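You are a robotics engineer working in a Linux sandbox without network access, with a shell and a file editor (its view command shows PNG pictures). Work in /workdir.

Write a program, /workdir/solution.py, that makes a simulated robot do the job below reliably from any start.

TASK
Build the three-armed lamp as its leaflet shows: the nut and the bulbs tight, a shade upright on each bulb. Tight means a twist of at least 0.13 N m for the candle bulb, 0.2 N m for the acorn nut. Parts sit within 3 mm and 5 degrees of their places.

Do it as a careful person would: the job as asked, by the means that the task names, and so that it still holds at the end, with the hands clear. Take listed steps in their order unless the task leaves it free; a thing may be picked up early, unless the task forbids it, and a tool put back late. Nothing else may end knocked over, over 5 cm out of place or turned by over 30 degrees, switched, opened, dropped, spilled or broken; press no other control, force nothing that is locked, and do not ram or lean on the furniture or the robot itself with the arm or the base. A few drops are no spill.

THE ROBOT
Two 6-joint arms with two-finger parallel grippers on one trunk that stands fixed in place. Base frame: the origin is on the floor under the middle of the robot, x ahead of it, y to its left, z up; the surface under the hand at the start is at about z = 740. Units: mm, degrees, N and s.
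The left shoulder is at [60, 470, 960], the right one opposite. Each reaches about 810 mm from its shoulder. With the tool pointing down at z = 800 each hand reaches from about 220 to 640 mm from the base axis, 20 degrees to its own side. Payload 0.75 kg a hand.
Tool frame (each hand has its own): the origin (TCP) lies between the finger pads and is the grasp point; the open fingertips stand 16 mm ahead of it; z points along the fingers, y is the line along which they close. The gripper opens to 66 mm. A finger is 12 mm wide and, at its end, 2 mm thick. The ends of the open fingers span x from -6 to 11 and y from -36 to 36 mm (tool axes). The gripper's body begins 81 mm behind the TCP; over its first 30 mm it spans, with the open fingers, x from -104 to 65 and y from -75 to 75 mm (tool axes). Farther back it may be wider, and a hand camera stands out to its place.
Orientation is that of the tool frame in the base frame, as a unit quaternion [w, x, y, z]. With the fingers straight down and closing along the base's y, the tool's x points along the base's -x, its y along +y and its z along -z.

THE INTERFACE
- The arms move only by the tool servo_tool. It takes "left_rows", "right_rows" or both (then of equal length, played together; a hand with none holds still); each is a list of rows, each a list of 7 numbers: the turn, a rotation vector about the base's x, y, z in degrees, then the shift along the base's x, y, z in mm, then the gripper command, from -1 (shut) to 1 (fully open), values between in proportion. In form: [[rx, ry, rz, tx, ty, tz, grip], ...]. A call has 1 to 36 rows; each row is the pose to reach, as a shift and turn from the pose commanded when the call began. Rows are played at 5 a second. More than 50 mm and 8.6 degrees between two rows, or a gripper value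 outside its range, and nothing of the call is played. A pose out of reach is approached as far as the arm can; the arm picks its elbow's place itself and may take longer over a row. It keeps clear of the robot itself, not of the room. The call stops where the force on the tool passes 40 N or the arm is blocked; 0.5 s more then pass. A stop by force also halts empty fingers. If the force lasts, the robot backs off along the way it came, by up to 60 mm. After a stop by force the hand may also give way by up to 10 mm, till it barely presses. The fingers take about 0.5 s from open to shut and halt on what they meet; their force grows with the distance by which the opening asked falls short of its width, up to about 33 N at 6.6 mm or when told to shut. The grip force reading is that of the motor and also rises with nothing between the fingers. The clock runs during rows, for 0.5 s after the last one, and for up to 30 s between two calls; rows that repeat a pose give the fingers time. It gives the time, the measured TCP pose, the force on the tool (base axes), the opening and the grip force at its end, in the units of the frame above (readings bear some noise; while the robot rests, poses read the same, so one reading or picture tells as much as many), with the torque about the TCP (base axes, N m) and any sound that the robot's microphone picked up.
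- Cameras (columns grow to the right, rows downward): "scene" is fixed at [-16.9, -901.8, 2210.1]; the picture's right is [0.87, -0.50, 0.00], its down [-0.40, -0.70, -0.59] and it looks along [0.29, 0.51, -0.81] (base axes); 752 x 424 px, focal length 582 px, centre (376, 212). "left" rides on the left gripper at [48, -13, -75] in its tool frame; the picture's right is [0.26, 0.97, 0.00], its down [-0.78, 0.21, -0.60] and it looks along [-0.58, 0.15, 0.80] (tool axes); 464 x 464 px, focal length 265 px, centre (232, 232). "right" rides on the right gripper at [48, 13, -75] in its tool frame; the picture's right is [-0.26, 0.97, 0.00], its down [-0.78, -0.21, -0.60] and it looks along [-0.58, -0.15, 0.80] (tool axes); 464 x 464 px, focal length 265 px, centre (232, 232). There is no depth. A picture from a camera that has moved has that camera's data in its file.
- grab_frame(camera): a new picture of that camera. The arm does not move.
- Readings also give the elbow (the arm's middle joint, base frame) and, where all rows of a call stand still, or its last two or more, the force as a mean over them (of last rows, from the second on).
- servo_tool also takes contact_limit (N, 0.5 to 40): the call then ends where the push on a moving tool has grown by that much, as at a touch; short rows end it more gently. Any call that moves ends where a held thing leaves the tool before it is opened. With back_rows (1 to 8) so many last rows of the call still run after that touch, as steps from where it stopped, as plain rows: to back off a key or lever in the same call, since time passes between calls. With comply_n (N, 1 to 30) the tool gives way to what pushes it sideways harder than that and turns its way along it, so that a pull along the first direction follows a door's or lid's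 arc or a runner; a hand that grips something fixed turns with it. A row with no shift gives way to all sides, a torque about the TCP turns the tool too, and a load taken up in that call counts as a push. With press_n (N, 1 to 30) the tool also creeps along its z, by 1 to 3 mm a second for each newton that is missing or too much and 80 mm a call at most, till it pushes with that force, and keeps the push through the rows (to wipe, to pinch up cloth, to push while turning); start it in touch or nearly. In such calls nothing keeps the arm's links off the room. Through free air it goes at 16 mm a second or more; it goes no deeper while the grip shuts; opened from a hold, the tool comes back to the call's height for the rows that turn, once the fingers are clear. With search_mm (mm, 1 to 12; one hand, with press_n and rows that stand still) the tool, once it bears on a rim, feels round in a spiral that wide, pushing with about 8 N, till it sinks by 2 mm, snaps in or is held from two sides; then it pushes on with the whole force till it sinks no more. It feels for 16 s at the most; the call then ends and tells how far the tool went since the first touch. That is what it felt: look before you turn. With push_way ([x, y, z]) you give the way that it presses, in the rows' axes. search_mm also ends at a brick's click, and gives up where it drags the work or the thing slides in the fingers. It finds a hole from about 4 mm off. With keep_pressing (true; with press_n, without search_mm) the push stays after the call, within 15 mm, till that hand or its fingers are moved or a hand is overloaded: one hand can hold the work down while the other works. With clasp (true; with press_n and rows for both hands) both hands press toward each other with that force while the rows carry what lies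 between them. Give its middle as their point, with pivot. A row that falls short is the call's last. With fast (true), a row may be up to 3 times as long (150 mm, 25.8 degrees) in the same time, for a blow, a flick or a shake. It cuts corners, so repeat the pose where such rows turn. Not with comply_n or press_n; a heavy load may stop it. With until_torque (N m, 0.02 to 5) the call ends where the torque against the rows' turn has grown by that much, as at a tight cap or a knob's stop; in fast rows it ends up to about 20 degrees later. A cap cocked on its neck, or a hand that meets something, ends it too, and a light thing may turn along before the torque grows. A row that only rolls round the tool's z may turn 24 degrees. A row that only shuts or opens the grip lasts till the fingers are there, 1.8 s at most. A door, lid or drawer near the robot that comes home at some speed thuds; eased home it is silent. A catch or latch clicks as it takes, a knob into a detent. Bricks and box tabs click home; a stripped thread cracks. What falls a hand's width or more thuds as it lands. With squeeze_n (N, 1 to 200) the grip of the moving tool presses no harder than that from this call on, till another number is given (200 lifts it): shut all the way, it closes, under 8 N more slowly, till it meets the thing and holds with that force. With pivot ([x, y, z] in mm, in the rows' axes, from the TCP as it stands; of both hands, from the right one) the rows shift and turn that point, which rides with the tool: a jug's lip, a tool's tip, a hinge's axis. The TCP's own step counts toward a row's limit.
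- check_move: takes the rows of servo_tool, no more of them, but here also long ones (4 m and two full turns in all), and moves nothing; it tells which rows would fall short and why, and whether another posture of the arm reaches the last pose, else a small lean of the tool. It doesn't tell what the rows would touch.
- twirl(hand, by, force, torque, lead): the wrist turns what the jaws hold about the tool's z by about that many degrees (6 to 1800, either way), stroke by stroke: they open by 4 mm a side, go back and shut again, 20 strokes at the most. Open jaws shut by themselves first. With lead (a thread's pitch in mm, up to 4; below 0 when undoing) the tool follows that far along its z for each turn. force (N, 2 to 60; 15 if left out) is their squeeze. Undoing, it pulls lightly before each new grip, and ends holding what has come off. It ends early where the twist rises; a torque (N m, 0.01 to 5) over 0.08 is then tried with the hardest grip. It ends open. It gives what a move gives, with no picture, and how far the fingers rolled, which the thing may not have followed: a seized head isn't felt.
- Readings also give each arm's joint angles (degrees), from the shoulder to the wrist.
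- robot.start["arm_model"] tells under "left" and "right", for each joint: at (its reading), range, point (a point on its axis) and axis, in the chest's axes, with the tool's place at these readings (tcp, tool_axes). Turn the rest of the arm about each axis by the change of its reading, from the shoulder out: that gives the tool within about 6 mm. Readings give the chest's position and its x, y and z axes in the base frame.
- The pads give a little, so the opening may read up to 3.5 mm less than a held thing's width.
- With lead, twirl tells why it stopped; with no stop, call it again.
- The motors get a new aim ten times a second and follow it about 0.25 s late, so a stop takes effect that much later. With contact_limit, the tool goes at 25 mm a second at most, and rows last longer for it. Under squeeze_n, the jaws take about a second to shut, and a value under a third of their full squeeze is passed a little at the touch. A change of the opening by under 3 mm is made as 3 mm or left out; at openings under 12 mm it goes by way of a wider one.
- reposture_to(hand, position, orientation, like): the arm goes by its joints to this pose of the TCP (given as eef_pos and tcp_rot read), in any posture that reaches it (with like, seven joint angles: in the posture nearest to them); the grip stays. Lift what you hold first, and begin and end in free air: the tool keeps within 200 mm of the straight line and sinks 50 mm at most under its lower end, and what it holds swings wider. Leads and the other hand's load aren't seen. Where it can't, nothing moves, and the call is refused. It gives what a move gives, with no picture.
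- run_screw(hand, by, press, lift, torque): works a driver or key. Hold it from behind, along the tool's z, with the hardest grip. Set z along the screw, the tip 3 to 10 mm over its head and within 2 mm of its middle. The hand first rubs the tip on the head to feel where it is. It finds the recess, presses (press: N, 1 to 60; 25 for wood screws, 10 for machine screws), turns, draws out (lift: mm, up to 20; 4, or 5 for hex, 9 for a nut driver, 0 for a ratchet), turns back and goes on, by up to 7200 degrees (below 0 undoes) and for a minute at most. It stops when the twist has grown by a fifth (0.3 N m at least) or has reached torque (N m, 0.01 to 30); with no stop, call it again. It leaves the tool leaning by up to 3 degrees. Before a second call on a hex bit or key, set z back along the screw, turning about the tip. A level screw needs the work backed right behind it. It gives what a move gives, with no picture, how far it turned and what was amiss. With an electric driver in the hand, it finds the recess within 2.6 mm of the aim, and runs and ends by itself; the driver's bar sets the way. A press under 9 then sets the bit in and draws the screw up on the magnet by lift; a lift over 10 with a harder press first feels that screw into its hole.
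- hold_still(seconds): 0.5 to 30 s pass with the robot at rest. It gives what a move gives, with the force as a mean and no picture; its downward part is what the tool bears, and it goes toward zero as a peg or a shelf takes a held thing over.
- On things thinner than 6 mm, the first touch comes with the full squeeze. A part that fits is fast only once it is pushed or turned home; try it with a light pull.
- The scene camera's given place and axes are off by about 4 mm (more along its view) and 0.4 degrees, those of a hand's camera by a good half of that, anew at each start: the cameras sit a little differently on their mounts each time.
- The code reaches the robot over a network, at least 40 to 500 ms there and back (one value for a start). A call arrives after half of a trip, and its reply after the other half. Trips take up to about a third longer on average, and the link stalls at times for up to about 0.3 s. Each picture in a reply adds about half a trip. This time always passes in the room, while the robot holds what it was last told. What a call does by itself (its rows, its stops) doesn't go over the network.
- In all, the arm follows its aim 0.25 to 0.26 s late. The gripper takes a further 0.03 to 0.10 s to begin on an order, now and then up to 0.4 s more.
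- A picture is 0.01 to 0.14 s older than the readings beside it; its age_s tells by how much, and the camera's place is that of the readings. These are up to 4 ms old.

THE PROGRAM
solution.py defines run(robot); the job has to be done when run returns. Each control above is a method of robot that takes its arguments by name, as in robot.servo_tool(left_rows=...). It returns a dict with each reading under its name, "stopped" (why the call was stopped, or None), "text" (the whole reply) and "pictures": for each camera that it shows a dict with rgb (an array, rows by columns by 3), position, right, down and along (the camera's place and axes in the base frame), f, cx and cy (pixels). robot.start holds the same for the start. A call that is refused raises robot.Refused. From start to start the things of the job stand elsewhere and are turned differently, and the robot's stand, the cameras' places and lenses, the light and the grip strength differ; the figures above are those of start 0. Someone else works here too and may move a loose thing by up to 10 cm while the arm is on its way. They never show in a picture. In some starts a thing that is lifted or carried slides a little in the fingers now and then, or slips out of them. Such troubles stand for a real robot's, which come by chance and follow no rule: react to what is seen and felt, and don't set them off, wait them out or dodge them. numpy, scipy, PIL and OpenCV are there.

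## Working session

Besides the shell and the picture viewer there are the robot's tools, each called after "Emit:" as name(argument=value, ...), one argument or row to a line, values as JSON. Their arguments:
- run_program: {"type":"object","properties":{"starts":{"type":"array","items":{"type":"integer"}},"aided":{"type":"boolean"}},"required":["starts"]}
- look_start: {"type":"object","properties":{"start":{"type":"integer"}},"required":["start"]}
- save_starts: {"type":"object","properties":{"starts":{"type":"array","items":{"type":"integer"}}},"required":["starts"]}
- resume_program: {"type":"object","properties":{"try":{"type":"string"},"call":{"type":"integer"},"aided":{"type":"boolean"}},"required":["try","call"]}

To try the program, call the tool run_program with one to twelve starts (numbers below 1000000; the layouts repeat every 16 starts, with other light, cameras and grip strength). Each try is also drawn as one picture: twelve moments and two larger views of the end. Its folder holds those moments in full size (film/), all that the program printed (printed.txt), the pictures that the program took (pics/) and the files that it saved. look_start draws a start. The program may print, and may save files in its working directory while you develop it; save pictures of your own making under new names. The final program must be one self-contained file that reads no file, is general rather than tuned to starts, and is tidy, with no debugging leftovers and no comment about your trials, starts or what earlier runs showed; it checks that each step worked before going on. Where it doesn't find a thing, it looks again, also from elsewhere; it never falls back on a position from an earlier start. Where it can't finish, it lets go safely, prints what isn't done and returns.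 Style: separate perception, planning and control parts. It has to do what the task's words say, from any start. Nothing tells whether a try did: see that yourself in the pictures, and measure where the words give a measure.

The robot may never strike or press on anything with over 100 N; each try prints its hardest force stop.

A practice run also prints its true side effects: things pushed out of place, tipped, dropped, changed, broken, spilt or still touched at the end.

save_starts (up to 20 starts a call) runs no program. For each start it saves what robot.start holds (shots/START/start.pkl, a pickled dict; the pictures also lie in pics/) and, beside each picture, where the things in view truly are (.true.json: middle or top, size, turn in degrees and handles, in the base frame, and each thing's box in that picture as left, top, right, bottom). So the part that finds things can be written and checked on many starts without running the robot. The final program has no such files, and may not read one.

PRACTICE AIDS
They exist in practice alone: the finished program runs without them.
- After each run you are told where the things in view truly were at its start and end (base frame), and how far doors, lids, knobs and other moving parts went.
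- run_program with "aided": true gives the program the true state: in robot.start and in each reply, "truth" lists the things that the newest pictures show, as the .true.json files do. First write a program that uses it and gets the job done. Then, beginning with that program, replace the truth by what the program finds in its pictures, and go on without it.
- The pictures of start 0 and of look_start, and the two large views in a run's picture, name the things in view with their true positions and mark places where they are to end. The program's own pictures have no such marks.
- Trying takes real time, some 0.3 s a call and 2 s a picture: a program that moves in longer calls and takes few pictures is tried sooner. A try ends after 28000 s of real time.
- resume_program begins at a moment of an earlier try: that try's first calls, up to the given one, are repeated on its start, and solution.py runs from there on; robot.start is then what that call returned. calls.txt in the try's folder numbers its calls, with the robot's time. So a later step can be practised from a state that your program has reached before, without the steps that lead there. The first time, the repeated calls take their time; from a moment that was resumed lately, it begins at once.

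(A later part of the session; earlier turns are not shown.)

```bash
cd /workdir; wc -l src/*.py; cat src/a_geometry.py src/b_shapes.py src/c_parts.py
```

```text
   203 src/a_geometry.py
   261 src/b_shapes.py
    73 src/c_parts.py
   270 src/d_pictures.py
   138 src/e_fitting.py
   283 src/f_finding.py
   168 src/h_clearance.py
   325 src/i_grasps.py
   127 src/j_site.py
    39 src/k_leaflet.py
   201 src/m_control.py
    97 src/p_cell.py
    97 src/q_looking.py
   152 src/r_handling.py
   156 src/s_mounting.py
   234 src/t_job.py
  2824 total
"""Builds the three-armed lamp: arms, cover, nut, sleeves, bulbs and shades, in the leaflet's order.

The file runs from geometry and part models over perception, planning and control to the job.
Lengths are in mm, angles in degrees; a pose is a 4 x 4 matrix in the base frame.
"""
import collections
import functools
import itertools

import cv2
import numpy as np
from scipy import ndimage
from scipy.sparse.csgraph import dijkstra
from scipy.spatial import ConvexHull
from scipy.spatial.transform import Rotation

# ======================================================================================
# Geometry
# ======================================================================================

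X, Y, Z = np.eye(3)
TABLE_Z = 740.0
HANDS = ("left", "right")


def norm(v):
    return np.linalg.norm(v, axis=-1)


def unit(v):
    v = np.asarray(v, float)
    return v / np.maximum(norm(v), 1e-9)[..., None]


def dot(a, b):
    return np.sum(a * b, axis=-1)


def angle_between(a, b):
    return np.degrees(np.arccos(np.clip(dot(unit(a), unit(b)), -1, 1)))


def turn(vector):
    """Rotation matrices from rotation vectors."""
    vector = np.array(vector, float)
    matrices = Rotation.from_rotvec(vector.reshape(-1, 3), degrees=True).as_matrix()
    return matrices.reshape(vector.shape + (3,))


def turn_vector(R):
    vectors = Rotation.from_matrix(np.reshape(R, (-1, 3, 3))).as_rotvec(degrees=True)
    return vectors.reshape(np.shape(R)[:-1])


def about(axis, angles):
    """Rotations by these angles about one unit axis."""
    a = np.radians(angles)[..., None, None]
    cross = np.cross(np.eye(3), axis)
    return np.eye(3) + np.sin(a) * cross + (1 - np.cos(a)) * (cross @ cross)


def turn_onto(a, b):
    """The shortest rotation that takes direction a to direction b."""
    axis = np.cross(a, b)
    if norm(axis) < 1e-9:
        axis = np.cross(a, X if abs(unit(a)[0]) < 0.9 else Y)
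    return turn(unit(axis) * angle_between(a, b))


def pose(position=(0, 0, 0), R=np.eye(3)):
    position, R = np.asarray(position, float), np.asarray(R, float)
    T = np.zeros(np.broadcast_shapes(position.shape[:-1], R.shape[:-2]) + (4, 4))
    T[..., :3, :3], T[..., :3, 3], T[..., 3, 3] = R, position, 1
    return T


def pos(T):
    return T[..., :3, 3]


def rot(T):
    return T[..., :3, :3]


def axis_z(T):
    return T[..., :3, 2]


def inverse(T):
    back = np.swapaxes(rot(T), -1, -2)
    return pose(-(back @ pos(T)[..., None])[..., 0], back)


def apply(T, points):
    """Points (n x 3) moved by one pose, or by each pose of a stack."""
    return points @ np.swapaxes(rot(T), -1, -2) + pos(T)[..., None, :]


def shifted(T, shift):
    return pose(pos(T) + shift, rot(T))


def nudged(T, step):
    """T turned about its own origin by step[:3] and shifted by step[3:], in the outer axes."""
    return pose(pos(T) + step[..., 3:], turn(step[..., :3]) @ rot(T))


def difference(A, B):
    """The step that nudges B onto A."""
    return np.concatenate([turn_vector(rot(A) @ np.swapaxes(rot(B), -1, -2)), pos(A) - pos(B)], -1)


def frame(z, y):
    """Rotations with the given z axis, and a y axis as near to the given one as may be."""
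    z = unit(z)
    x = unit(np.cross(y, z))
    return np.stack([x, np.cross(z, x), np.broadcast_to(z, x.shape)], -1)


def heading(angles, rise=0.0):
    a, e = np.broadcast_arrays(np.radians(angles), np.radians(rise))
    return np.stack([np.cos(a) * np.cos(e), np.sin(a) * np.cos(e), np.sin(e)], -1)


def azimuth(v):
    return np.degrees(np.arctan2(v[..., 1], v[..., 0]))


def wrap(angles):
    return (angles + 180) % 360 - 180


def motion_jacobian(levers):
    """How points at these levers from a body's origin move with the body's step."""
    J = np.zeros((len(levers), 3, 6))
    J[:, :, :3] = np.radians(np.cross(np.eye(3)[None], levers[:, None]).transpose(0, 2, 1))
    J[:, :, 3:] = np.eye(3)
    return J


# ======================================================================================
# Kinematics
# ======================================================================================

class Kinematics:
    """One arm: its joints' geometry, and the zero offsets that part true from read angles."""

    LIMITS = np.array([[-175, 175], [-104, 71], [2, 178], [-175, 175], [8, 126], [-175, 175.0]])
    UPPER = np.array([59.6, 0, 300.0])
    FORE = 300.0
    HAND = 199.7

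    def __init__(self, hand):
        side = 1 if hand == "left" else -1
        self.shoulder = np.array([60.0, 470.0 * side, 960.0])
        self.signs = np.array([-side, 1, 1, -side, 1, -side], float)
        self.offsets = np.zeros(6)

    def links(self, joints, true=True):
        """Elbow, wrist and tool pose for joint readings."""
        a = (joints + self.offsets * true) * self.signs
        base = about(Z, a[..., 0])
        elbow = self.shoulder + base @ about(Y, a[..., 1]) @ self.UPPER
        fore = base @ about(Y, a[..., 1] + a[..., 2])
        wrist = elbow + fore[..., 2] * self.FORE
        R = fore @ about(Z, a[..., 3]) @ about(Y, a[..., 4]) @ about(Z, a[..., 5])
        return elbow, wrist, pose(wrist + R[..., 2] * self.HAND, R)

    def tool(self, joints, true=True):
        return self.links(joints, true)[2]

    def jacobian(self, joints, seat=np.eye(4), true=True):
        """How a frame that rides on the tool moves with the joints."""
        return difference(self.tool(joints + np.eye(6) / 100, true) @ seat, self.tool(joints, true) @ seat).T * 100

    def solve(self, T, true=True):
        """Joint readings for tool poses, with the wrist bent forward; NaN out of reach."""
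        w = pos(T) - axis_z(T) * self.HAND - self.shoulder
        upper = norm(self.UPPER)
        crank = np.arctan2(self.UPPER[0], self.UPPER[2])
        cosine = (dot(w, w) - upper ** 2 - self.FORE ** 2) / (2 * upper * self.FORE)
        bend = np.arccos(np.clip(cosine, -1, 1))
        lean = np.arctan2(norm(w[..., :2]), w[..., 2])
        lean = lean - np.arctan2(self.FORE * np.sin(bend), upper + self.FORE * np.cos(bend))
        arm = np.stack([azimuth(w), np.degrees(lean - crank), np.degrees(bend + crank)], -1)
        fore = about(Z, arm[..., 0]) @ about(Y, arm[..., 1] + arm[..., 2])
        M = np.swapaxes(fore, -1, -2) @ rot(T)
        wrist = np.degrees(np.stack([np.arctan2(M[..., 1, 2], M[..., 0, 2]),
                                     np.arccos(np.clip(M[..., 2, 2], -1, 1)),
                                     np.arctan2(M[..., 2, 1], -M[..., 2, 0])], -1))
        joints = wrap(np.concatenate([arm, wrist], -1) * self.signs - self.offsets * true)
        return np.where(np.abs(cosine)[..., None] > 1, np.nan, joints)

    def room(self, joints):
        """Degrees left to the nearest joint end or to a stretched elbow; negative beyond."""
        left = np.minimum(joints - self.LIMITS[:, 0], self.LIMITS[:, 1] - joints).min(-1)
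        return np.nan_to_num(np.minimum(left, (joints[..., 2] - 18) / 2), nan=-99)

    def backed(self, tool, distance):
        """A tool pose drawn back along its fingers, leaning towards the shoulder where the reach calls for that."""
        leans = np.arange(0, 36, 3)
        poses = pose(pos(tool), about(unit(np.cross(pos(tool) - self.shoulder, Z)), leans) @ rot(tool)) @ pose(-Z * distance)
        return poses[(self.solve(poses)[:, 2] > np.where(leans, 25, 14)).argmax()]


# ======================================================================================
# Shapes: distances for clearance and sight lines, edges for matching with pictures
# ======================================================================================

BRASS, DARK, WHITE, RED, WOOD, CLOTH = COLOURS = range(6)


def polyline_distance(points, line):
    best = np.full(points.shape[:-1], np.inf)
    for a, b in zip(line[:-1], line[1:]):
        along = np.clip(dot(points - a, b - a) / max(dot(b - a, b - a), 1e-9), 0, 1)
        best = np.minimum(best, norm(points - a - along[..., None] * (b - a)))
    return best


def spread(a, b, gap):
    """Evenly spaced points inside the segment from a to b."""
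    count = max(1, round(float(norm(b - a)) / gap))
    return a + np.outer((np.arange(count) + 0.5) / count, b - a)


class Field:
    """A function of the plane, tabulated round an outline and continued outward like a distance."""

    def __init__(self, outline, function):
        self.low, self.high = outline.min(0) - 20, outline.max(0) + 20
        self.cell = max(0.25, (self.high - self.low).max() / 500)
        axes = [np.arange(a, b + 2 * self.cell, self.cell) for a, b in zip(self.low, self.high)]
        self.values = function(np.stack(np.meshgrid(*axes, indexing="ij"), -1)).astype(np.float32)

    def __call__(self, u, v):
        cu, cv = np.clip(u, self.low[0], self.high[0]), np.clip(v, self.low[1], self.high[1])
        i = ((cu - self.low[0]) / self.cell + 0.5).astype(np.intp)
        j = ((cv - self.low[1]) / self.cell + 0.5).astype(np.intp)
        return np.hypot(self.values[i, j], np.hypot(u - cu, v - cv)) * np.sign(self.values[i, j])


class Turned:
    """A profile of (radius, height) corners, anticlockwise, swept round a z axis.

    With `square` it is swept round a rectangle whose half sides exceed the radius by that pair.
    """

    def __init__(self, material, profile, place=pose(), square=None):
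        self.material, self.place, self.square = material, place, square
        self.profile = np.array(profile, float)
        self.field = None
        sides = np.diff(self.profile, axis=0)
        self.normals = unit(np.stack([sides[:, 1], -sides[:, 0]], -1))

    def _signed_distance(self, points):
        mirrored = np.stack([np.abs(points[..., 0]), points[..., 1]], -1)
        inside = np.zeros(points.shape[:-1], bool)
        for a, b in zip(self.profile, np.roll(self.profile, -1, 0)):
            if a[1] != b[1]:
                crossing = a[0] + (mirrored[..., 1] - a[1]) * (b[0] - a[0]) / (b[1] - a[1])
                inside ^= ((a[1] > mirrored[..., 1]) != (b[1] > mirrored[..., 1])) & (mirrored[..., 0] < crossing)
        return np.maximum(polyline_distance(mirrored, self.profile), 1e-3) * np.where(inside, -1, 1)

    def distance(self, points):
        if self.field is None:
            self.field = Field(self.profile, self._signed_distance)
        p = (points - pos(self.place)) @ rot(self.place)
        if self.square is None:
            return self.field(np.hypot(p[..., 0], p[..., 1]), p[..., 2])
        u, v = np.abs(p[..., 0]) - self.square[0], np.abs(p[..., 1]) - self.square[1]
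        return self.field(np.maximum(np.maximum(u, v), 0), p[..., 2])

    def _circle(self, radius, height, gap):
        """Points round the axis, with the level outward direction at each."""
        if self.square is None:
            out = heading(np.linspace(0, 360, max(8, int(6.3 * radius / gap)), endpoint=False))
            return out * radius + Z * height, out
        half = np.array([radius + self.square[0], radius + self.square[1], 0])
        sides = [(spread((o + np.cross(Z, o)) * half, (o - np.cross(Z, o)) * half, gap), o) for o in (X, Y, -X, -Y)]
        return (np.vstack([p for p, _ in sides]) + Z * height,
                np.vstack([np.tile(o, (len(p), 1)) for p, o in sides]))

    def surface(self, gap):
        """Points on the surface, and its normals there."""
        points, normals = [], []
        for a, b, n in zip(self.profile[:-1], self.profile[1:], self.normals):
            for radius, height in spread(a, b, gap):
                circle, out = self._circle(radius, height, gap)
                points.append(circle)
                normals.append(out * n[0] + Z * n[1])
        return apply(self.place, np.vstack(points)), np.vstack(normals) @ rot(self.place).T

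    def edges(self, eye, gap):
        """Rows of point, tangent and the normals of the two faces, for the edges seen from the eye."""
        eye = (eye - pos(self.place)) @ rot(self.place)
        rows = [np.zeros((0, 4, 3))]
        closed = np.allclose(self.profile[0], self.profile[-1])
        for k in range(0 if closed else 1, len(self.profile) - 1):
            before, after = self.normals[k - 1], self.normals[k]
            circle, out = self._circle(*self.profile[k], gap)
            n1, n2 = out * before[0] + Z * before[1], out * after[0] + Z * after[1]
            shown = (dot(before, after) < 0.85) | (dot(eye - circle, n1) * dot(eye - circle, n2) < 0)
            rows.append(np.stack([circle, np.cross(Z, out), n1, n2], 1)[shown])
        for a, b, n in zip(self.profile[:-1], self.profile[1:], self.normals):
            if n[0] > 0.05:
                rows += self._lengthwise_edges(a, b, n, eye, gap)
        rows = np.vstack(rows) @ rot(self.place).T
        rows[:, 0] += pos(self.place)
        return rows

    def _lengthwise_edges(self, a, b, n, eye, gap):
        if self.square is None:
            cosine = (dot(a, n) - eye[2] * n[1]) / max(norm(eye[:2]) * n[0], 1e-9)
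            if abs(cosine) >= 0.98:
                return []
            outs = heading(azimuth(eye) + np.degrees(np.arccos(cosine)) * np.array([1, -1]))
            lines = [(o * a[0], o * b[0], o, o) for o in outs]
        else:
            extra = np.array([*self.square, 0])
            lines = [((o + t) * (a[0] + extra), (o + t) * (b[0] + extra), o, t) for o in (X, -X) for t in (Y, -Y)]
        rows = []
        for start, end, o1, o2 in lines:
            start, end = start + Z * a[1], end + Z * b[1]
            rest = [unit(end - start), o1 * n[0] + Z * n[1], o2 * n[0] + Z * n[1]]
            rows.append(np.array([[point, *rest] for point in spread(start, end, gap)]))
        return rows


class Tube:
    """A round tube along a line of (x, z) points."""

    def __init__(self, material, line, radius):
        self.material, self.line, self.radius = material, np.array(line, float), radius
        self.field = None

    def distance(self, points):
        if self.field is None:
            self.field = Field(self.line, lambda p: np.maximum(polyline_distance(p, self.line), 1e-3))
        return np.hypot(self.field(points[..., 0], points[..., 2]), points[..., 1]) - self.radius

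    def _core(self, gap):
        line = np.insert(self.line, 1, 0, axis=1)
        pieces = [(spread(a, b, gap), unit(b - a)) for a, b in zip(line[:-1], line[1:])]
        return np.vstack([p for p, _ in pieces]), np.vstack([np.tile(t, (len(p), 1)) for p, t in pieces])

    def surface(self, gap):
        core, along = self._core(gap)
        normals = np.vstack([np.cross(along, Y) * c + Y * s for c, s, _ in heading(np.arange(0, 360, 60))])
        core = np.vstack([np.tile(core, (6, 1)), np.insert(self.line[[0, -1]], 1, 0, axis=1)])
        normals = np.vstack([normals, -along[0], along[-1]])
        return core + normals * self.radius, normals

    def edges(self, eye, gap):
        core, along = self._core(gap)
        side = unit(np.cross(along, eye - core))
        return np.vstack([np.stack([core + s * self.radius, along, s, s], 1) for s in (side, -side)])


class Hull:
    """The convex hull of some corners."""

    def __init__(self, material, corners):
        self.material, self.hull = material, ConvexHull(np.array(corners, float))
        self.planes = np.unique(self.hull.equations.round(6), axis=0)

    def distance(self, points):
        return (points @ self.planes[:, :3].T + self.planes[:, 3]).max(-1)

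    def surface(self, gap):
        points, normals = [], []
        for corners, plane in zip(self.hull.points[self.hull.simplices], self.hull.equations):
            n = int(norm(corners - np.roll(corners, 1, 0)).max() / gap) + 1
            points.append(np.array([(i, j, n - i - j) for i in range(n + 1) for j in range(n + 1 - i)]) @ corners / n)
            normals.append(np.tile(plane[:3], (len(points[-1]), 1)))
        return np.vstack(points), np.vstack(normals)


def box(material, xs, ys, zs):
    return Hull(material, list(itertools.product(xs, ys, zs)))


def thinned(points, gap):
    """Indices of points, taken farthest first, such that no point is farther than `gap` from them."""
    chosen, distances = [], norm(points - points.mean(0)) + 1e3
    while distances.max() > gap:
        chosen.append(distances.argmax())
        distances = np.minimum(distances, norm(points - points[chosen[-1]]))
    return np.array(chosen)


def block(material, low, high, place=pose()):
    low, high = np.array(low, float), np.array(high, float)
    half = (high - low) / 2
    r = min(half[:2])
    profile = [(0, -half[2]), (r, -half[2]), (r, half[2]), (0, half[2])]
    return Turned(material, profile, place @ pose((low + high) / 2), square=(half[0] - r, half[1] - r))


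def ring(material, radius, height, thickness):
    return Turned(material, heading(np.arange(0, 361, 30))[:, :2] * thickness + [radius, height])


class Shape:
    """A rigid thing made of pieces, with points `gap` apart on its skin.

    `round_` says that a turn about its z axis changes nothing; `wall` is how thin its walls are.
    """

    def __init__(self, name, pieces, round_=False, gap=7.0, wall=3.5):
        self.name, self.pieces, self.round, self.gap, self.wall = name, pieces, round_, gap, wall
        samples = [piece.surface(gap / 2) for piece in pieces]
        self.points = np.vstack([p for p, _ in samples])
        self.normals = np.vstack([n for _, n in samples])
        self.materials = np.concatenate([np.full(len(p), piece.material) for (p, _), piece in zip(samples, pieces)])
        self.middle = (self.points.min(0) + self.points.max(0)) / 2
        self.radius = norm(self.points - self.middle).max() + 2
        outer = np.nonzero(self.distance(self.points + self.normals) > 0)[0]
        kept = outer[thinned(self.points[outer], gap)]
        self.points, self.normals, self.materials = self.points[kept], self.normals[kept], self.materials[kept]

    def distance(self, points):
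        return np.minimum.reduce([piece.distance(points) for piece in self.pieces])

    def edges(self, eye, gap):
        """Points, tangents, outward directions, whether each lies on an outline, and materials."""
        parts = [piece.edges(eye, gap) for piece in self.pieces]
        materials = np.concatenate([np.full(len(rows), piece.material) for rows, piece in zip(parts, self.pieces)])
        point, tangent, n1, n2 = np.vstack(parts).transpose(1, 0, 2)
        sight = unit(eye - point)
        facing = np.stack([dot(sight, n1), dot(sight, n2)])
        shown = facing.max(0) > -0.12
        outline = facing.min(0) < 0.08
        return point[shown], tangent[shown], unit(n1 + n2)[shown], outline[shown], materials[shown]


class Thing:
    """A shape at a pose. `quality` tells how well that suited the pictures; `riders` are mounted on it."""

    def __init__(self, shape, T):
        self.shape, self.T, self.quality, self.riders = shape, T, 1.0, []

    def move_to(self, T):
        for rider in self.riders:
            rider.move_to(T @ inverse(self.T) @ rider.T)
        self.T = T

    @property
    def family(self):
        """The thing and all that it carries."""
        return [self] + [thing for rider in self.riders for thing in rider.family]

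    @property
    def middle(self):
        return apply(self.T, self.shape.middle[None])[0]

    def distance(self, points, within):
        """Distances of points from the thing, cut off at `within`."""
        result = np.full(points.shape[:-1], float(within))
        offset = points - self.middle
        near = np.einsum("...i,...i", offset, offset) < (self.shape.radius + within) ** 2
        if near.any():
            result[near] = np.minimum(within, self.shape.distance((points[near] - pos(self.T)) @ rot(self.T)))
        return result


# ======================================================================================
# The lamp's parts, the fixtures on the table, and the robot's own shape
# ======================================================================================

SOCKETS = pose(R=about(Z, [0, 120, 240])) @ pose([20, 0, 94.7])
HOLDER = pose([90, 0, 8.1])

COLUMN = Shape("column", [
    Turned(BRASS, [(0, 0), (69.5, 0), (69.5, 6.7), (45.8, 12), (24.9, 17.5), (19, 22), (11.15, 34.2), (16.1, 46.5),
                   (15.6, 50.4), (11, 58.9), (30.9, 67.8), (30.9, 70.75), (10.95, 70.75), (10.95, 94.7), (3.9, 94.7),
                   (3.9, 132), (0, 132)]),
    *(Turned(BRASS, [(0, -24), (9.04, -24), (9.04, 0), (6.26, 0), (5.3, -2), (5.3, -22), (0, -22)], socket, (0, 0))
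      for socket in SOCKETS)])

ARM = Shape("arm", [
    Turned(BRASS, [(0, -20.4), (4.3, -20.4), (5.05, -19.5), (5.05, 0), (0, 0)], square=(0, 0)),
    block(BRASS, [-6.55, -6.56, 0], [15.5, 6.56, 13.7]),
    Tube(BRASS, [(15.5, 6.9), (28.2, 6.9), (35.4, 2.2), (43.2, -18.8), (51.8, -26.5), (81.2, -26.7), (90.2, -16.5),
                 (90, 1.7)], 4.23),
    Turned(BRASS, [(0, -6.4), (5, -6.4), (23, -2.5), (23, 0), (0, 0)], HOLDER),
    Turned(DARK, [(0, 0), (10.34, 0), (10.34, 48), (7.2, 48), (7.2, 30), (0, 30)], HOLDER)], gap=5.0)

COVER = Shape("cover", [
    Turned(BRASS, [(4.46, 0), (25.8, 0), (25.8, 9.1), (17.5, 12.5), (6.2, 15.9), (4.46, 15.9), (4.46, 0)])], True, 5.0)

NUT = Shape("nut", [
    Turned(BRASS, [(0, 14), (4.33, 14), (4.33, 0), (10.6, 0), (12.3, 4), (12.2, 17.9), (8.4, 27), (1.75, 35.85),
                   (0, 35.85)])], True, 4.0)

SLEEVE = Shape("sleeve", [Turned(WHITE, [(10.73, 0), (14, 0), (14, 47.8), (10.73, 47.8), (10.73, 0)])], True, 5.0, 2.2)
SLEEVE_FLIP = pose(Z * 47.8, about(X, 180))

BULB = Shape("bulb", [
    Turned(WHITE, [(0, 0), (3.6, 0), (6.7, 3), (6.7, 16.7), (10.9, 22), (15.6, 31), (17.67, 42), (16.66, 53),
                   (12.7, 68), (6.5, 82), (2.8, 87.7), (0, 89)])], True, 5.0)

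SHADE = Shape("shade", [
    Turned(RED, [(48, 2.5), (50, 2.5), (27.9, 72.5), (25.9, 72.5)]), ring(WOOD, 50.2, 1.6, 1.6), ring(WOOD, 26.6, 73.6, 1.6),
    ring(BRASS, 11.9, 59.4, 1.1), ring(BRASS, 19.1, 30, 1.1)], True, 8.0, 1.2)
SPOKE = np.array([[13, 0, 60.5], [25.5, 0, 72.5]])

HOLDER_ON_PAN = Shape("holder", [Turned(piece.material, piece.profile) for piece in ARM.pieces[3:]], True, 5.0)

ARM_RACK = Shape("arm rack", [
    block(WOOD, [-72, -99.6, 0], [71.5, 99.6, 15]), block(WOOD, [-61.8, -99.6, 15], [-34.2, 99.6, 29.4]),
    *(Turned(WOOD, [(0, 29.4), (14.1, 29.4), (14.1, 53.6), (5.5, 53.6), (5.5, 32), (0, 32)], pose([-48, y, 0]), (0, 0))
      for y in (-66, 0, 66))], gap=12.0)

BULB_RACK = Shape("bulb rack", [block(WOOD, [-94.7, -30, 0], [94.7, 30, 21.5])], gap=10.0)

SLEEVE_BOARD = Shape("sleeve board", [
    block(WOOD, [-84.5, -25, 0], [84.5, 25, 11]),
    *(Turned(WOOD, [(0, 11), (8.1, 11), (8.1, 25.6), (0, 25.6)], pose([x, 0, 0])) for x in (-58, 0, 58))], gap=10.0)

LEAFLET = Shape("leaflet", [
    block(WHITE, [0, -209.5, 0], [3, 209.5, 297], pose([0, 0, 3.6], about(Y, 30))),
    block(WHITE, [0, -209.5, 0], [220, 209.5, 3])], gap=25.0)

FINGER_CORNERS = np.array([(x, y, z) for z, xs, ys in [(16, (-2.5, 8.5), (0, 2.5)), (-47, (-22, 29), (0, 17)),
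                                                      (-68, (-20, 25), (0, 22))] for x in xs for y in ys], float)
FINGERS = [Shape("finger", [Hull(DARK, FINGER_CORNERS * [1, side, 1])], gap=7.0) for side in (1, -1)]
PALM = Shape("palm", [
    box(DARK, (-22, 26), (-75, 75), (-68, -128)), box(DARK, (-32, 26), (-28, 28), (-128, -200)),
    box(DARK, (-110, -60), (-22, 22), (-92, -140)), box(DARK, (-70, -22), (-14, 14), (-110, -152)),
    box(DARK, (26, 66), (-27, 27), (-73, -108))], gap=13.0)
LINK = Shape("link", [Tube(DARK, [(0, 0), (0, 300)], 36)], gap=30.0)
TRUNK = Shape("trunk", [box(DARK, (-200, 180), (-620, 620), (500, 832))], gap=200.0)


def fingers(tool, opening):
    return [Thing(shape, tool @ pose(Y * side * opening / 2)) for shape, side in zip(FINGERS, (1, -1))]
```

```bash
cd /workdir; cat src/m_control.py src/p_cell.py src/q_looking.py
```

```text
# ======================================================================================
# Control: one arm
# ======================================================================================

class Mishap(Exception):
    """A step did not go as planned; the job looks again and retries."""


class Arm:
    """Moves one arm. A joint follows its command only once its friction is taken up; `slack` tracks that."""

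    FRICTION = np.array([0.28, 0.58, 0.42, 0.12, 0.08, 0.2])
    STIFFNESS = np.array([1.2, 4.6, 3.9, 1.05, 2.0, 0.5])  # N m per degree

    def __init__(self, robot, hand):
        self.robot, self.hand = robot, hand
        self.kinematics = Kinematics(hand)
        self.camera = Camera(hand, self.kinematics)
        self.joints = self.opening = self.reply = None
        self.load = self.source = None  # what the hand holds, posed in the tool, and as it lay before
        self.grip, self.slack = 1.0, np.zeros(6)
        self.read(robot.start)
        self.aim, self.pinned = self.joints, False

    def read(self, reply):
        w, x, y, z = reply[self.hand + "_tcp_rot"]
        told = pose(reply[self.hand + "_eef_pos"], Rotation.from_quat([x, y, z, w]).as_matrix())
        coarse = np.delete(reply[self.hand + "_joint angles"], 2)
        J = self.kinematics.jacobian(coarse, true=False)
        self.joints = coarse + np.linalg.solve(J.T @ J + np.eye(6), J.T @ difference(told, self.kinematics.tool(coarse, False)))
        self.opening, self.reply = reply[self.hand + "_grip_width"], reply

    @property
    def tool(self):
        return self.kinematics.tool(self.joints)

    @property
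    def carried(self):
        return Thing(self.load.shape, self.tool @ self.load.T)

    @property
    def command(self):
        return self.joints + self.slack

    @property
    def body(self):
        return arm_body(self.kinematics, self.joints, self.opening) + ([self.carried] if self.load else [])

    def rows(self, commands, origin):
        """Rows that step the joints' aim as these commands step from the origin."""
        aims = self.aim + np.vstack([origin, commands]) - origin
        told, self.aim = self.kinematics.tool(aims, true=False), aims[-1]
        return [[*map(float, step), self.grip] for step in difference(told[1:], told[0])]

    def account(self, commands, reply):
        """Take in a reply: the new readings, and how much of the joints' friction is taken up."""
        before, self.slack = self.joints, np.zeros(6)
        self.read(reply)
        if reply["stopped"] or "out of reach" in reply["text"]:
            self.aim, self.pinned = self.joints, False
            return reply["stopped"] or "out of reach"
        if len(commands) > 3:
            for command in commands:
                before = np.clip(before, command - self.FRICTION, command + self.FRICTION)
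            self.slack = commands[-1] - before
        else:
            moved, lag = self.joints - before, np.clip(commands[-1] - self.joints, -self.FRICTION, self.FRICTION)
            self.slack = np.where(np.abs(moved) > 0.13, np.sign(moved) * self.FRICTION, lag)
        return None

    def play(self, commands, **options):
        """Send joint commands as rows; returns why the arm stopped early, if it did."""
        line = np.vstack([self.command, *commands])
        for k in range(0, len(commands), 36):
            piece = line[k + 1:k + 37]
            stopped = self.account(piece, self.robot.servo_tool(**{self.hand + "_rows": self.rows(piece, line[k])}, **options))
            if stopped:
                return stopped
        return None

    def paced(self, dense, pace):
        """Commands along a line of joint angles, one for each row: easing in and out, and leading by the friction."""
        told = self.kinematics.tool(dense, true=False)
        steps = difference(told[1:], told[:-1])
        cost = np.maximum.reduce([norm(steps[:, :3]) / 7.0, norm(steps[:, 3:]) / 36, np.abs(np.diff(dense, axis=0)).max(1) / 10])
        along = np.concatenate([[0], np.cumsum(cost / pace + 1e-9)])
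        weights = np.concatenate([[0.5], np.ones(int(along[-1])), [0.6, 0.25]])
        marks = np.concatenate([[0], np.cumsum(weights)]) / weights.sum() * along[-1]
        joints = np.stack([np.interp(marks, along, joint) for joint in dense.T], 1)
        lead, commands = self.slack, []
        for before, after in zip(joints, joints[1:]):
            lead = np.clip(lead + 7 * (after - before), -self.FRICTION, self.FRICTION)
            commands.append(after + lead)
        return commands

    def follow(self, waypoints, pace=1.0):
        """Go through free air along joint waypoints."""
        self.pin()
        commands = [command for a, b in zip([self.joints, *waypoints], waypoints)
                    for command in self.paced(np.linspace(a, b, 40), pace)]
        stopped = self.play(commands + commands[-1:])
        if stopped and (stopped != "out of reach" or travel(self.joints, waypoints[-1]) > 60):
            raise Mishap(f"the {self.hand} arm was stopped on its way: {stopped}")
        self.rest(waypoints[-1])

    def rest(self, goal):
        """Wait while the arm is still catching up with its goal."""
        for _ in range(4):
            before = self.joints
            if travel(before, goal) < 12:
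                return
            self.play([self.command])
            if travel(before, self.joints) < 1.5:
                return

    def slide(self, goal, pace=0.4, **options):
        """Take the tool straight to a pose; returns why it stopped early, if it did."""
        start = self.tool
        dense = self.kinematics.solve(nudged(start, np.linspace(0, 1, 20)[:, None] * difference(goal, start)))
        if not np.abs(np.diff(dense, axis=0)).max() < 20:
            raise Mishap(f"the {self.hand} arm cannot go straight there")
        commands = self.paced(dense, pace)
        return self.play(commands + commands[-1:], **options)

    def glide(self, goal, pace=0.4):
        """Slide where nothing should be in the way."""
        stopped = self.slide(goal, pace)
        if stopped and stopped != "out of reach":
            raise Mishap(f"the {self.hand} arm was stopped: {stopped}")

    def settle(self, goal, point=np.zeros(3), tolerance=(1.0, 1.0, 1.0), tries=7):
        """Creep up to a pose until a point of the tool is within tolerance: in turn, sideways and in height."""
        target, centre = self.kinematics.solve(goal), pose(point)
        if np.isnan(target).any():
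            raise Mishap(f"the {self.hand} arm cannot reach that far")
        for k in range(tries + 1):
            error = difference(goal @ centre, self.tool @ centre)
            miss = np.max(np.array([norm(error[:3]), norm(error[3:5]), abs(error[5])]) / tolerance)
            if miss < 1 + 0.08 * k or k == tries:
                return miss
            step = target - self.joints
            lead = np.where(np.abs(step) < 0.08, self.slack, np.sign(step) * self.FRICTION)
            self.play([self.joints + 0.9 * step + self.slack + 0.8 * (lead - self.slack)])

    def haul(self, tools, force):
        """Pull what the fingers hold along tool poses, leading the soft joints by what that force bends them."""
        path = self.kinematics.solve(tools)
        leads = [np.degrees(self.kinematics.jacobian(joints)[3:].T @ force) / 1000 / self.STIFFNESS for joints in path]
        commands = [*np.linspace(self.command, path[0] + leads[0], 6)[1:], *(path + leads), *[path[-1] + leads[-1]] * 3]
        if self.play(commands):
            return
        self.slack = commands[-1] - self.joints
        self.play(np.linspace(self.command, self.joints, 5)[1:])

    def open_to(self, opening):
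        self.grip = float(np.clip(opening / 33 - 1, -1, 1))
        if abs(opening - self.opening) > 2:
            self.play([self.command] * 2)

    def shut(self, force):
        self.grip = -1.0
        self.play([self.command] * 6, squeeze_n=force)

    def press(self, force, rows=5, **options):
        """Creep down until the tool pushes with that force."""
        self.play([self.command] * rows, press_n=force, push_way=[0, 0, -1], **options)
        self.aim, self.pinned, self.slack = self.joints, False, np.zeros(6)

    def pin(self):
        """In free air, tell the robot its aim outright after a stop or a press has changed it."""
        if self.pinned:
            return
        told = self.kinematics.tool(self.command, true=False)
        x, y, z, w = Rotation.from_matrix(rot(told)).as_quat().tolist()
        self.read(self.robot.reposture_to(hand=self.hand, position=pos(told).tolist(), orientation=[w, x, y, z],
                                          like=np.insert(self.joints, 2, 0).tolist()))
        self.aim, self.pinned = self.command, True

    @property
    def rolled(self):
        """The wrist's roll, counted the way that threads tighten."""
        return self.joints[5] * self.kinematics.signs[5]

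    @property
    def twist(self):
        """The torque that resists a tightening roll, with the wrist's friction in it."""
        return -dot(np.array(self.reply[self.hand + "_torque"]), axis_z(self.tool))

    def roll(self, by, step=22.0, **options):
        """Turn the wrist's last joint alone; returns why it stopped early, if it did."""
        slack, end = self.slack, self.command + np.eye(6)[5] * by * self.kinematics.signs[5]
        stopped = self.play([*np.linspace(self.command, end, int(np.ceil(abs(by) / step)) + 1)[1:], end], **options)
        if not stopped:
            self.slack = np.append(slack[:5], self.slack[5])
        return stopped

    def picture(self):
        data = self.robot.grab_frame(camera=self.hand)["pictures"][self.hand]
        return Picture(self.camera, data, self.joints, self.opening)


# ======================================================================================
# Control: two arms among the things on the table
# ======================================================================================

PARKED = np.array([20, -25, 125, 0, 70, 0.0])
UNSEEN = Thing(Shape("unseen", [box(DARK, (150, 900), (-750, 750), (TABLE_Z, TABLE_Z + 120))], gap=400.0), pose())


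class Cell:
    """The two arms, and what is known of the things on the table."""

    def __init__(self, robot):
        self.arms = [Arm(robot, hand) for hand in HANDS]
        self.calibration = Calibration({arm.hand: arm.camera for arm in self.arms})
        self.backdrop, self.things = None, []
        self.wary = True  # something may be on the table that is not among the things
        self.spots = []  # places where something may have changed
        self.tried = []  # tool poses at which a grip was tried

    @property
    def table(self):
        return self.backdrop.table if self.backdrop else None

    def other(self, arm):
        return self.arms[arm is self.arms[0]]

    def besides(self, *things):
        return [thing for thing in self.things if thing not in things]

    def space(self, arm, extra=()):
        things = self.things + self.other(arm).body + [UNSEEN] * self.wary + list(extra)
        return Space(arm.kinematics, things, arm.opening, arm.load, self.table)

    def go(self, arm, goal, *further):
        """Move an arm to joint angles round everything; the other arm makes room for these and the further ones."""
        other, goals = self.other(arm), np.array([goal, *further])
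        if np.isnan(goal).any():
            raise Mishap(f"the {arm.hand} arm cannot reach that far")
        against, alone = (Space(arm.kinematics, things, arm.opening, arm.load).clearance(goals) for things in (other.body, []))
        if (against < alone).any() and not other.load:
            self.park(other)
        path = self.space(arm).path(arm.joints, goal)
        if path is None and not other.load:
            self.park(other)
            path = self.space(arm).path(arm.joints, goal)
        if path is None:
            raise Mishap(f"no way was found for the {arm.hand} arm")
        arm.follow(path, 0.6 if arm.load else 1.0)

    def park(self, arm):
        goal = np.append(PARKED[:5], np.clip(arm.joints[5], -90, 90))
        path = self.space(arm).path(arm.joints, goal) if travel(arm.joints, goal) > 40 else None
        if path:
            arm.follow(path)

    def view(self, arm, points, eyes=(), ahead=(), subject=None, distance=150.0, lowest=12.0):
        """Take an empty hand to where its camera sees the points, from another side than these eyes did.

        It keeps clear of the other arm, also at its joint angles `ahead`. Returns whether there is such a place.
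        """
        other = self.other(arm)
        arm.open_to(OPEN)
        space = self.space(arm, [thing for joints in ahead for thing in arm_body(other.kinematics, joints, OPEN)])
        screens = self.besides(subject) + arm_body(other.kinematics, other.joints, other.opening)
        for goal in viewpoints(arm.camera, space, arm.joints, np.reshape(points, (-1, 3)), screens, eyes, distance, lowest)[:3]:
            path = self.space(arm).path(arm.joints, goal)
            if path:
                arm.follow(path)
                return True
        return False

    def snap(self, arm):
        picture = arm.picture()
        if self.calibration.grain:
            self.calibration.register(picture)
        return picture

    def screens(self, *things):
        """What may hide these things: the other things and the hands."""
        return self.besides(*things) + [thing for arm in self.arms for thing in arm.body]

    def refit(self, thing, pictures, slack, reaches=(6, 4, 2, 2)):
        """Bring a thing's pose up to date from fresh pictures; returns whether they show it there."""
        fit = fit_pose(thing, pictures, self.screens(thing), slack, reaches)
        seen = rated(thing.shape, fit, pictures, self.screens(thing))
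        note("refit", thing.shape.name, difference(fit.T, thing.T), fit.shares, fit.counts, "q", seen.quality, pictures=pictures, things=[seen])
        if seen.quality > 0.3:
            thing.move_to(fit.T)
        return seen.quality > 0.3

    def lose(self, thing):
        """Forget where a loose part is, and look for it before going on."""
        self.spots.append(thing.middle)
        self.things, self.wary = self.besides(thing), True
        return Mishap(f"the {thing.shape.name} is not where it should be")


# ======================================================================================
# Skills: looking over the table
# ======================================================================================

SURVEY = np.array([[35, 15, 83, 35, 81, 14], [42, 5, 99, 14, 68, 74], [38, 33, 63, -23, 49, 156],
                   [5, 42, 47, 31, 77, 157], [-19, 32, 58, 27, 81, 147], [-29, 32, 76, 67, 86, 45],
                   [40, -18, 120, -19, 90, -47], [8, -26, 138, -21, 69, -84]], float)


def survey(cell):
    """Pictures of the whole table from both hands; the first ones also calibrate the arms."""
    pictures = []
    for joints, arm in itertools.product(SURVEY, cell.arms):
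        arm.open_to(OPEN)
        if Space(arm.kinematics, cell.things, OPEN).clearance(joints[None])[0] > 20:
            cell.go(arm, joints)
            pictures.append(cell.snap(arm))
    if cell.backdrop is None:
        cell.calibration.solve(pictures)
        cell.backdrop = Backdrop(pictures)
        cell.things = [cell.backdrop.leaflet]
        note("calibration", cell.calibration.values.round(1))
    return pictures


def look_at(cell, spot, count):
    """Pictures of a spot from several sides, by the nearer hand."""
    arm = min(cell.arms, key=lambda arm: norm(arm.kinematics.shoulder - spot))
    if norm(pos(cell.other(arm).tool) - spot) < 330:
        cell.park(cell.other(arm))
    pictures = []
    for _ in range(count):
        if cell.view(arm, spot, [pos(picture.T) for picture in pictures], distance=230, lowest=35):
            pictures.append(cell.snap(arm))
    note("look at", spot, len(pictures))
    return pictures


def recheck(cell, pictures):
    """Update the things that the pictures show, and forget the loose parts that have gone."""
    mounted = [rider for thing in cell.things for rider in thing.family[1:]]
    for thing in cell.besides(*mounted):
        others, views = cell.besides(thing), best_views(thing, pictures)
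        if thing.shape is LEAFLET or sum(len(Sighting(thing, view, others).points) > 25 for view in views) < 2:
            continue
        seen = verify(thing, pictures, others)
        note("recheck", thing.shape.name, thing.middle, seen.middle - thing.middle, "q", seen.quality)
        if seen.quality < 0.45 and thing.shape is COLUMN:
            others = cell.besides(*thing.family)
            seen = (find(COLUMN, 1, Votes(pictures, cell.backdrop, others), pictures, others) + [seen])[0]
        if seen.quality > 0.45:
            turns = pose(R=about(Z, np.arange(0, 360, STANDING.get(thing.shape, 360))))
            thing.move_to(min(seen.T @ turns, key=lambda T: norm(difference(T, thing.T)[:3])))
        elif thing.shape not in STANDING:
            cell.lose(thing)


def search(cell, pictures):
    """Find the missing things in the pictures, looking closer at what is doubtful; returns whether all are there."""
    settled, visited = cell.things, []
    for _ in range(4):
        cell.things = take_stock(pictures, cell.backdrop, settled)
        note("stock", [(t.shape.name, t.middle.round().tolist(), round(float(t.quality), 2)) for t in cell.things if t not in settled])
        short = [k for k, group in enumerate(STOCK) if lacking(group, cell.things)]
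        spots = [thing.middle for thing in cell.things if not is_sure(thing)]
        if short:
            spots = cell.spots + Votes(pictures, cell.backdrop, cell.things).leftovers(len(visited) + 2) + spots
        count = len(visited)
        for spot in spots:
            if len(visited) < count + 3 and all(norm(spot - other) > 60 for other in visited):
                visited.append(spot)
                pictures = pictures + look_at(cell, spot, 3)
        if len(visited) == count:
            break
        later = [shape for group in STOCK[min(short, default=9) + 1:] for shape in group]
        settled = [thing for thing in cell.things if thing in settled or is_sure(thing) and thing.shape not in later]
    for thing in cell.things:
        thing.quality = 1.0
    return not any(lacking(group, cell.things) for group in STOCK)


def look_again(cell):
    """Bring the things up to date: first round the spots where something happened, then everywhere."""
    cell.wary = True
    spots, cell.spots = cell.spots, []
    pictures = []
    for k, spot in enumerate(spots):
        if all(norm(spot - other) > 60 for other in spots[:k]):
            pictures += look_at(cell, spot, 4)
    recheck(cell, pictures)
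    if not pictures or not search(cell, pictures):
        pictures = survey(cell)
        recheck(cell, pictures)
        search(cell, pictures)
    cell.wary, cell.spots = False, []
```

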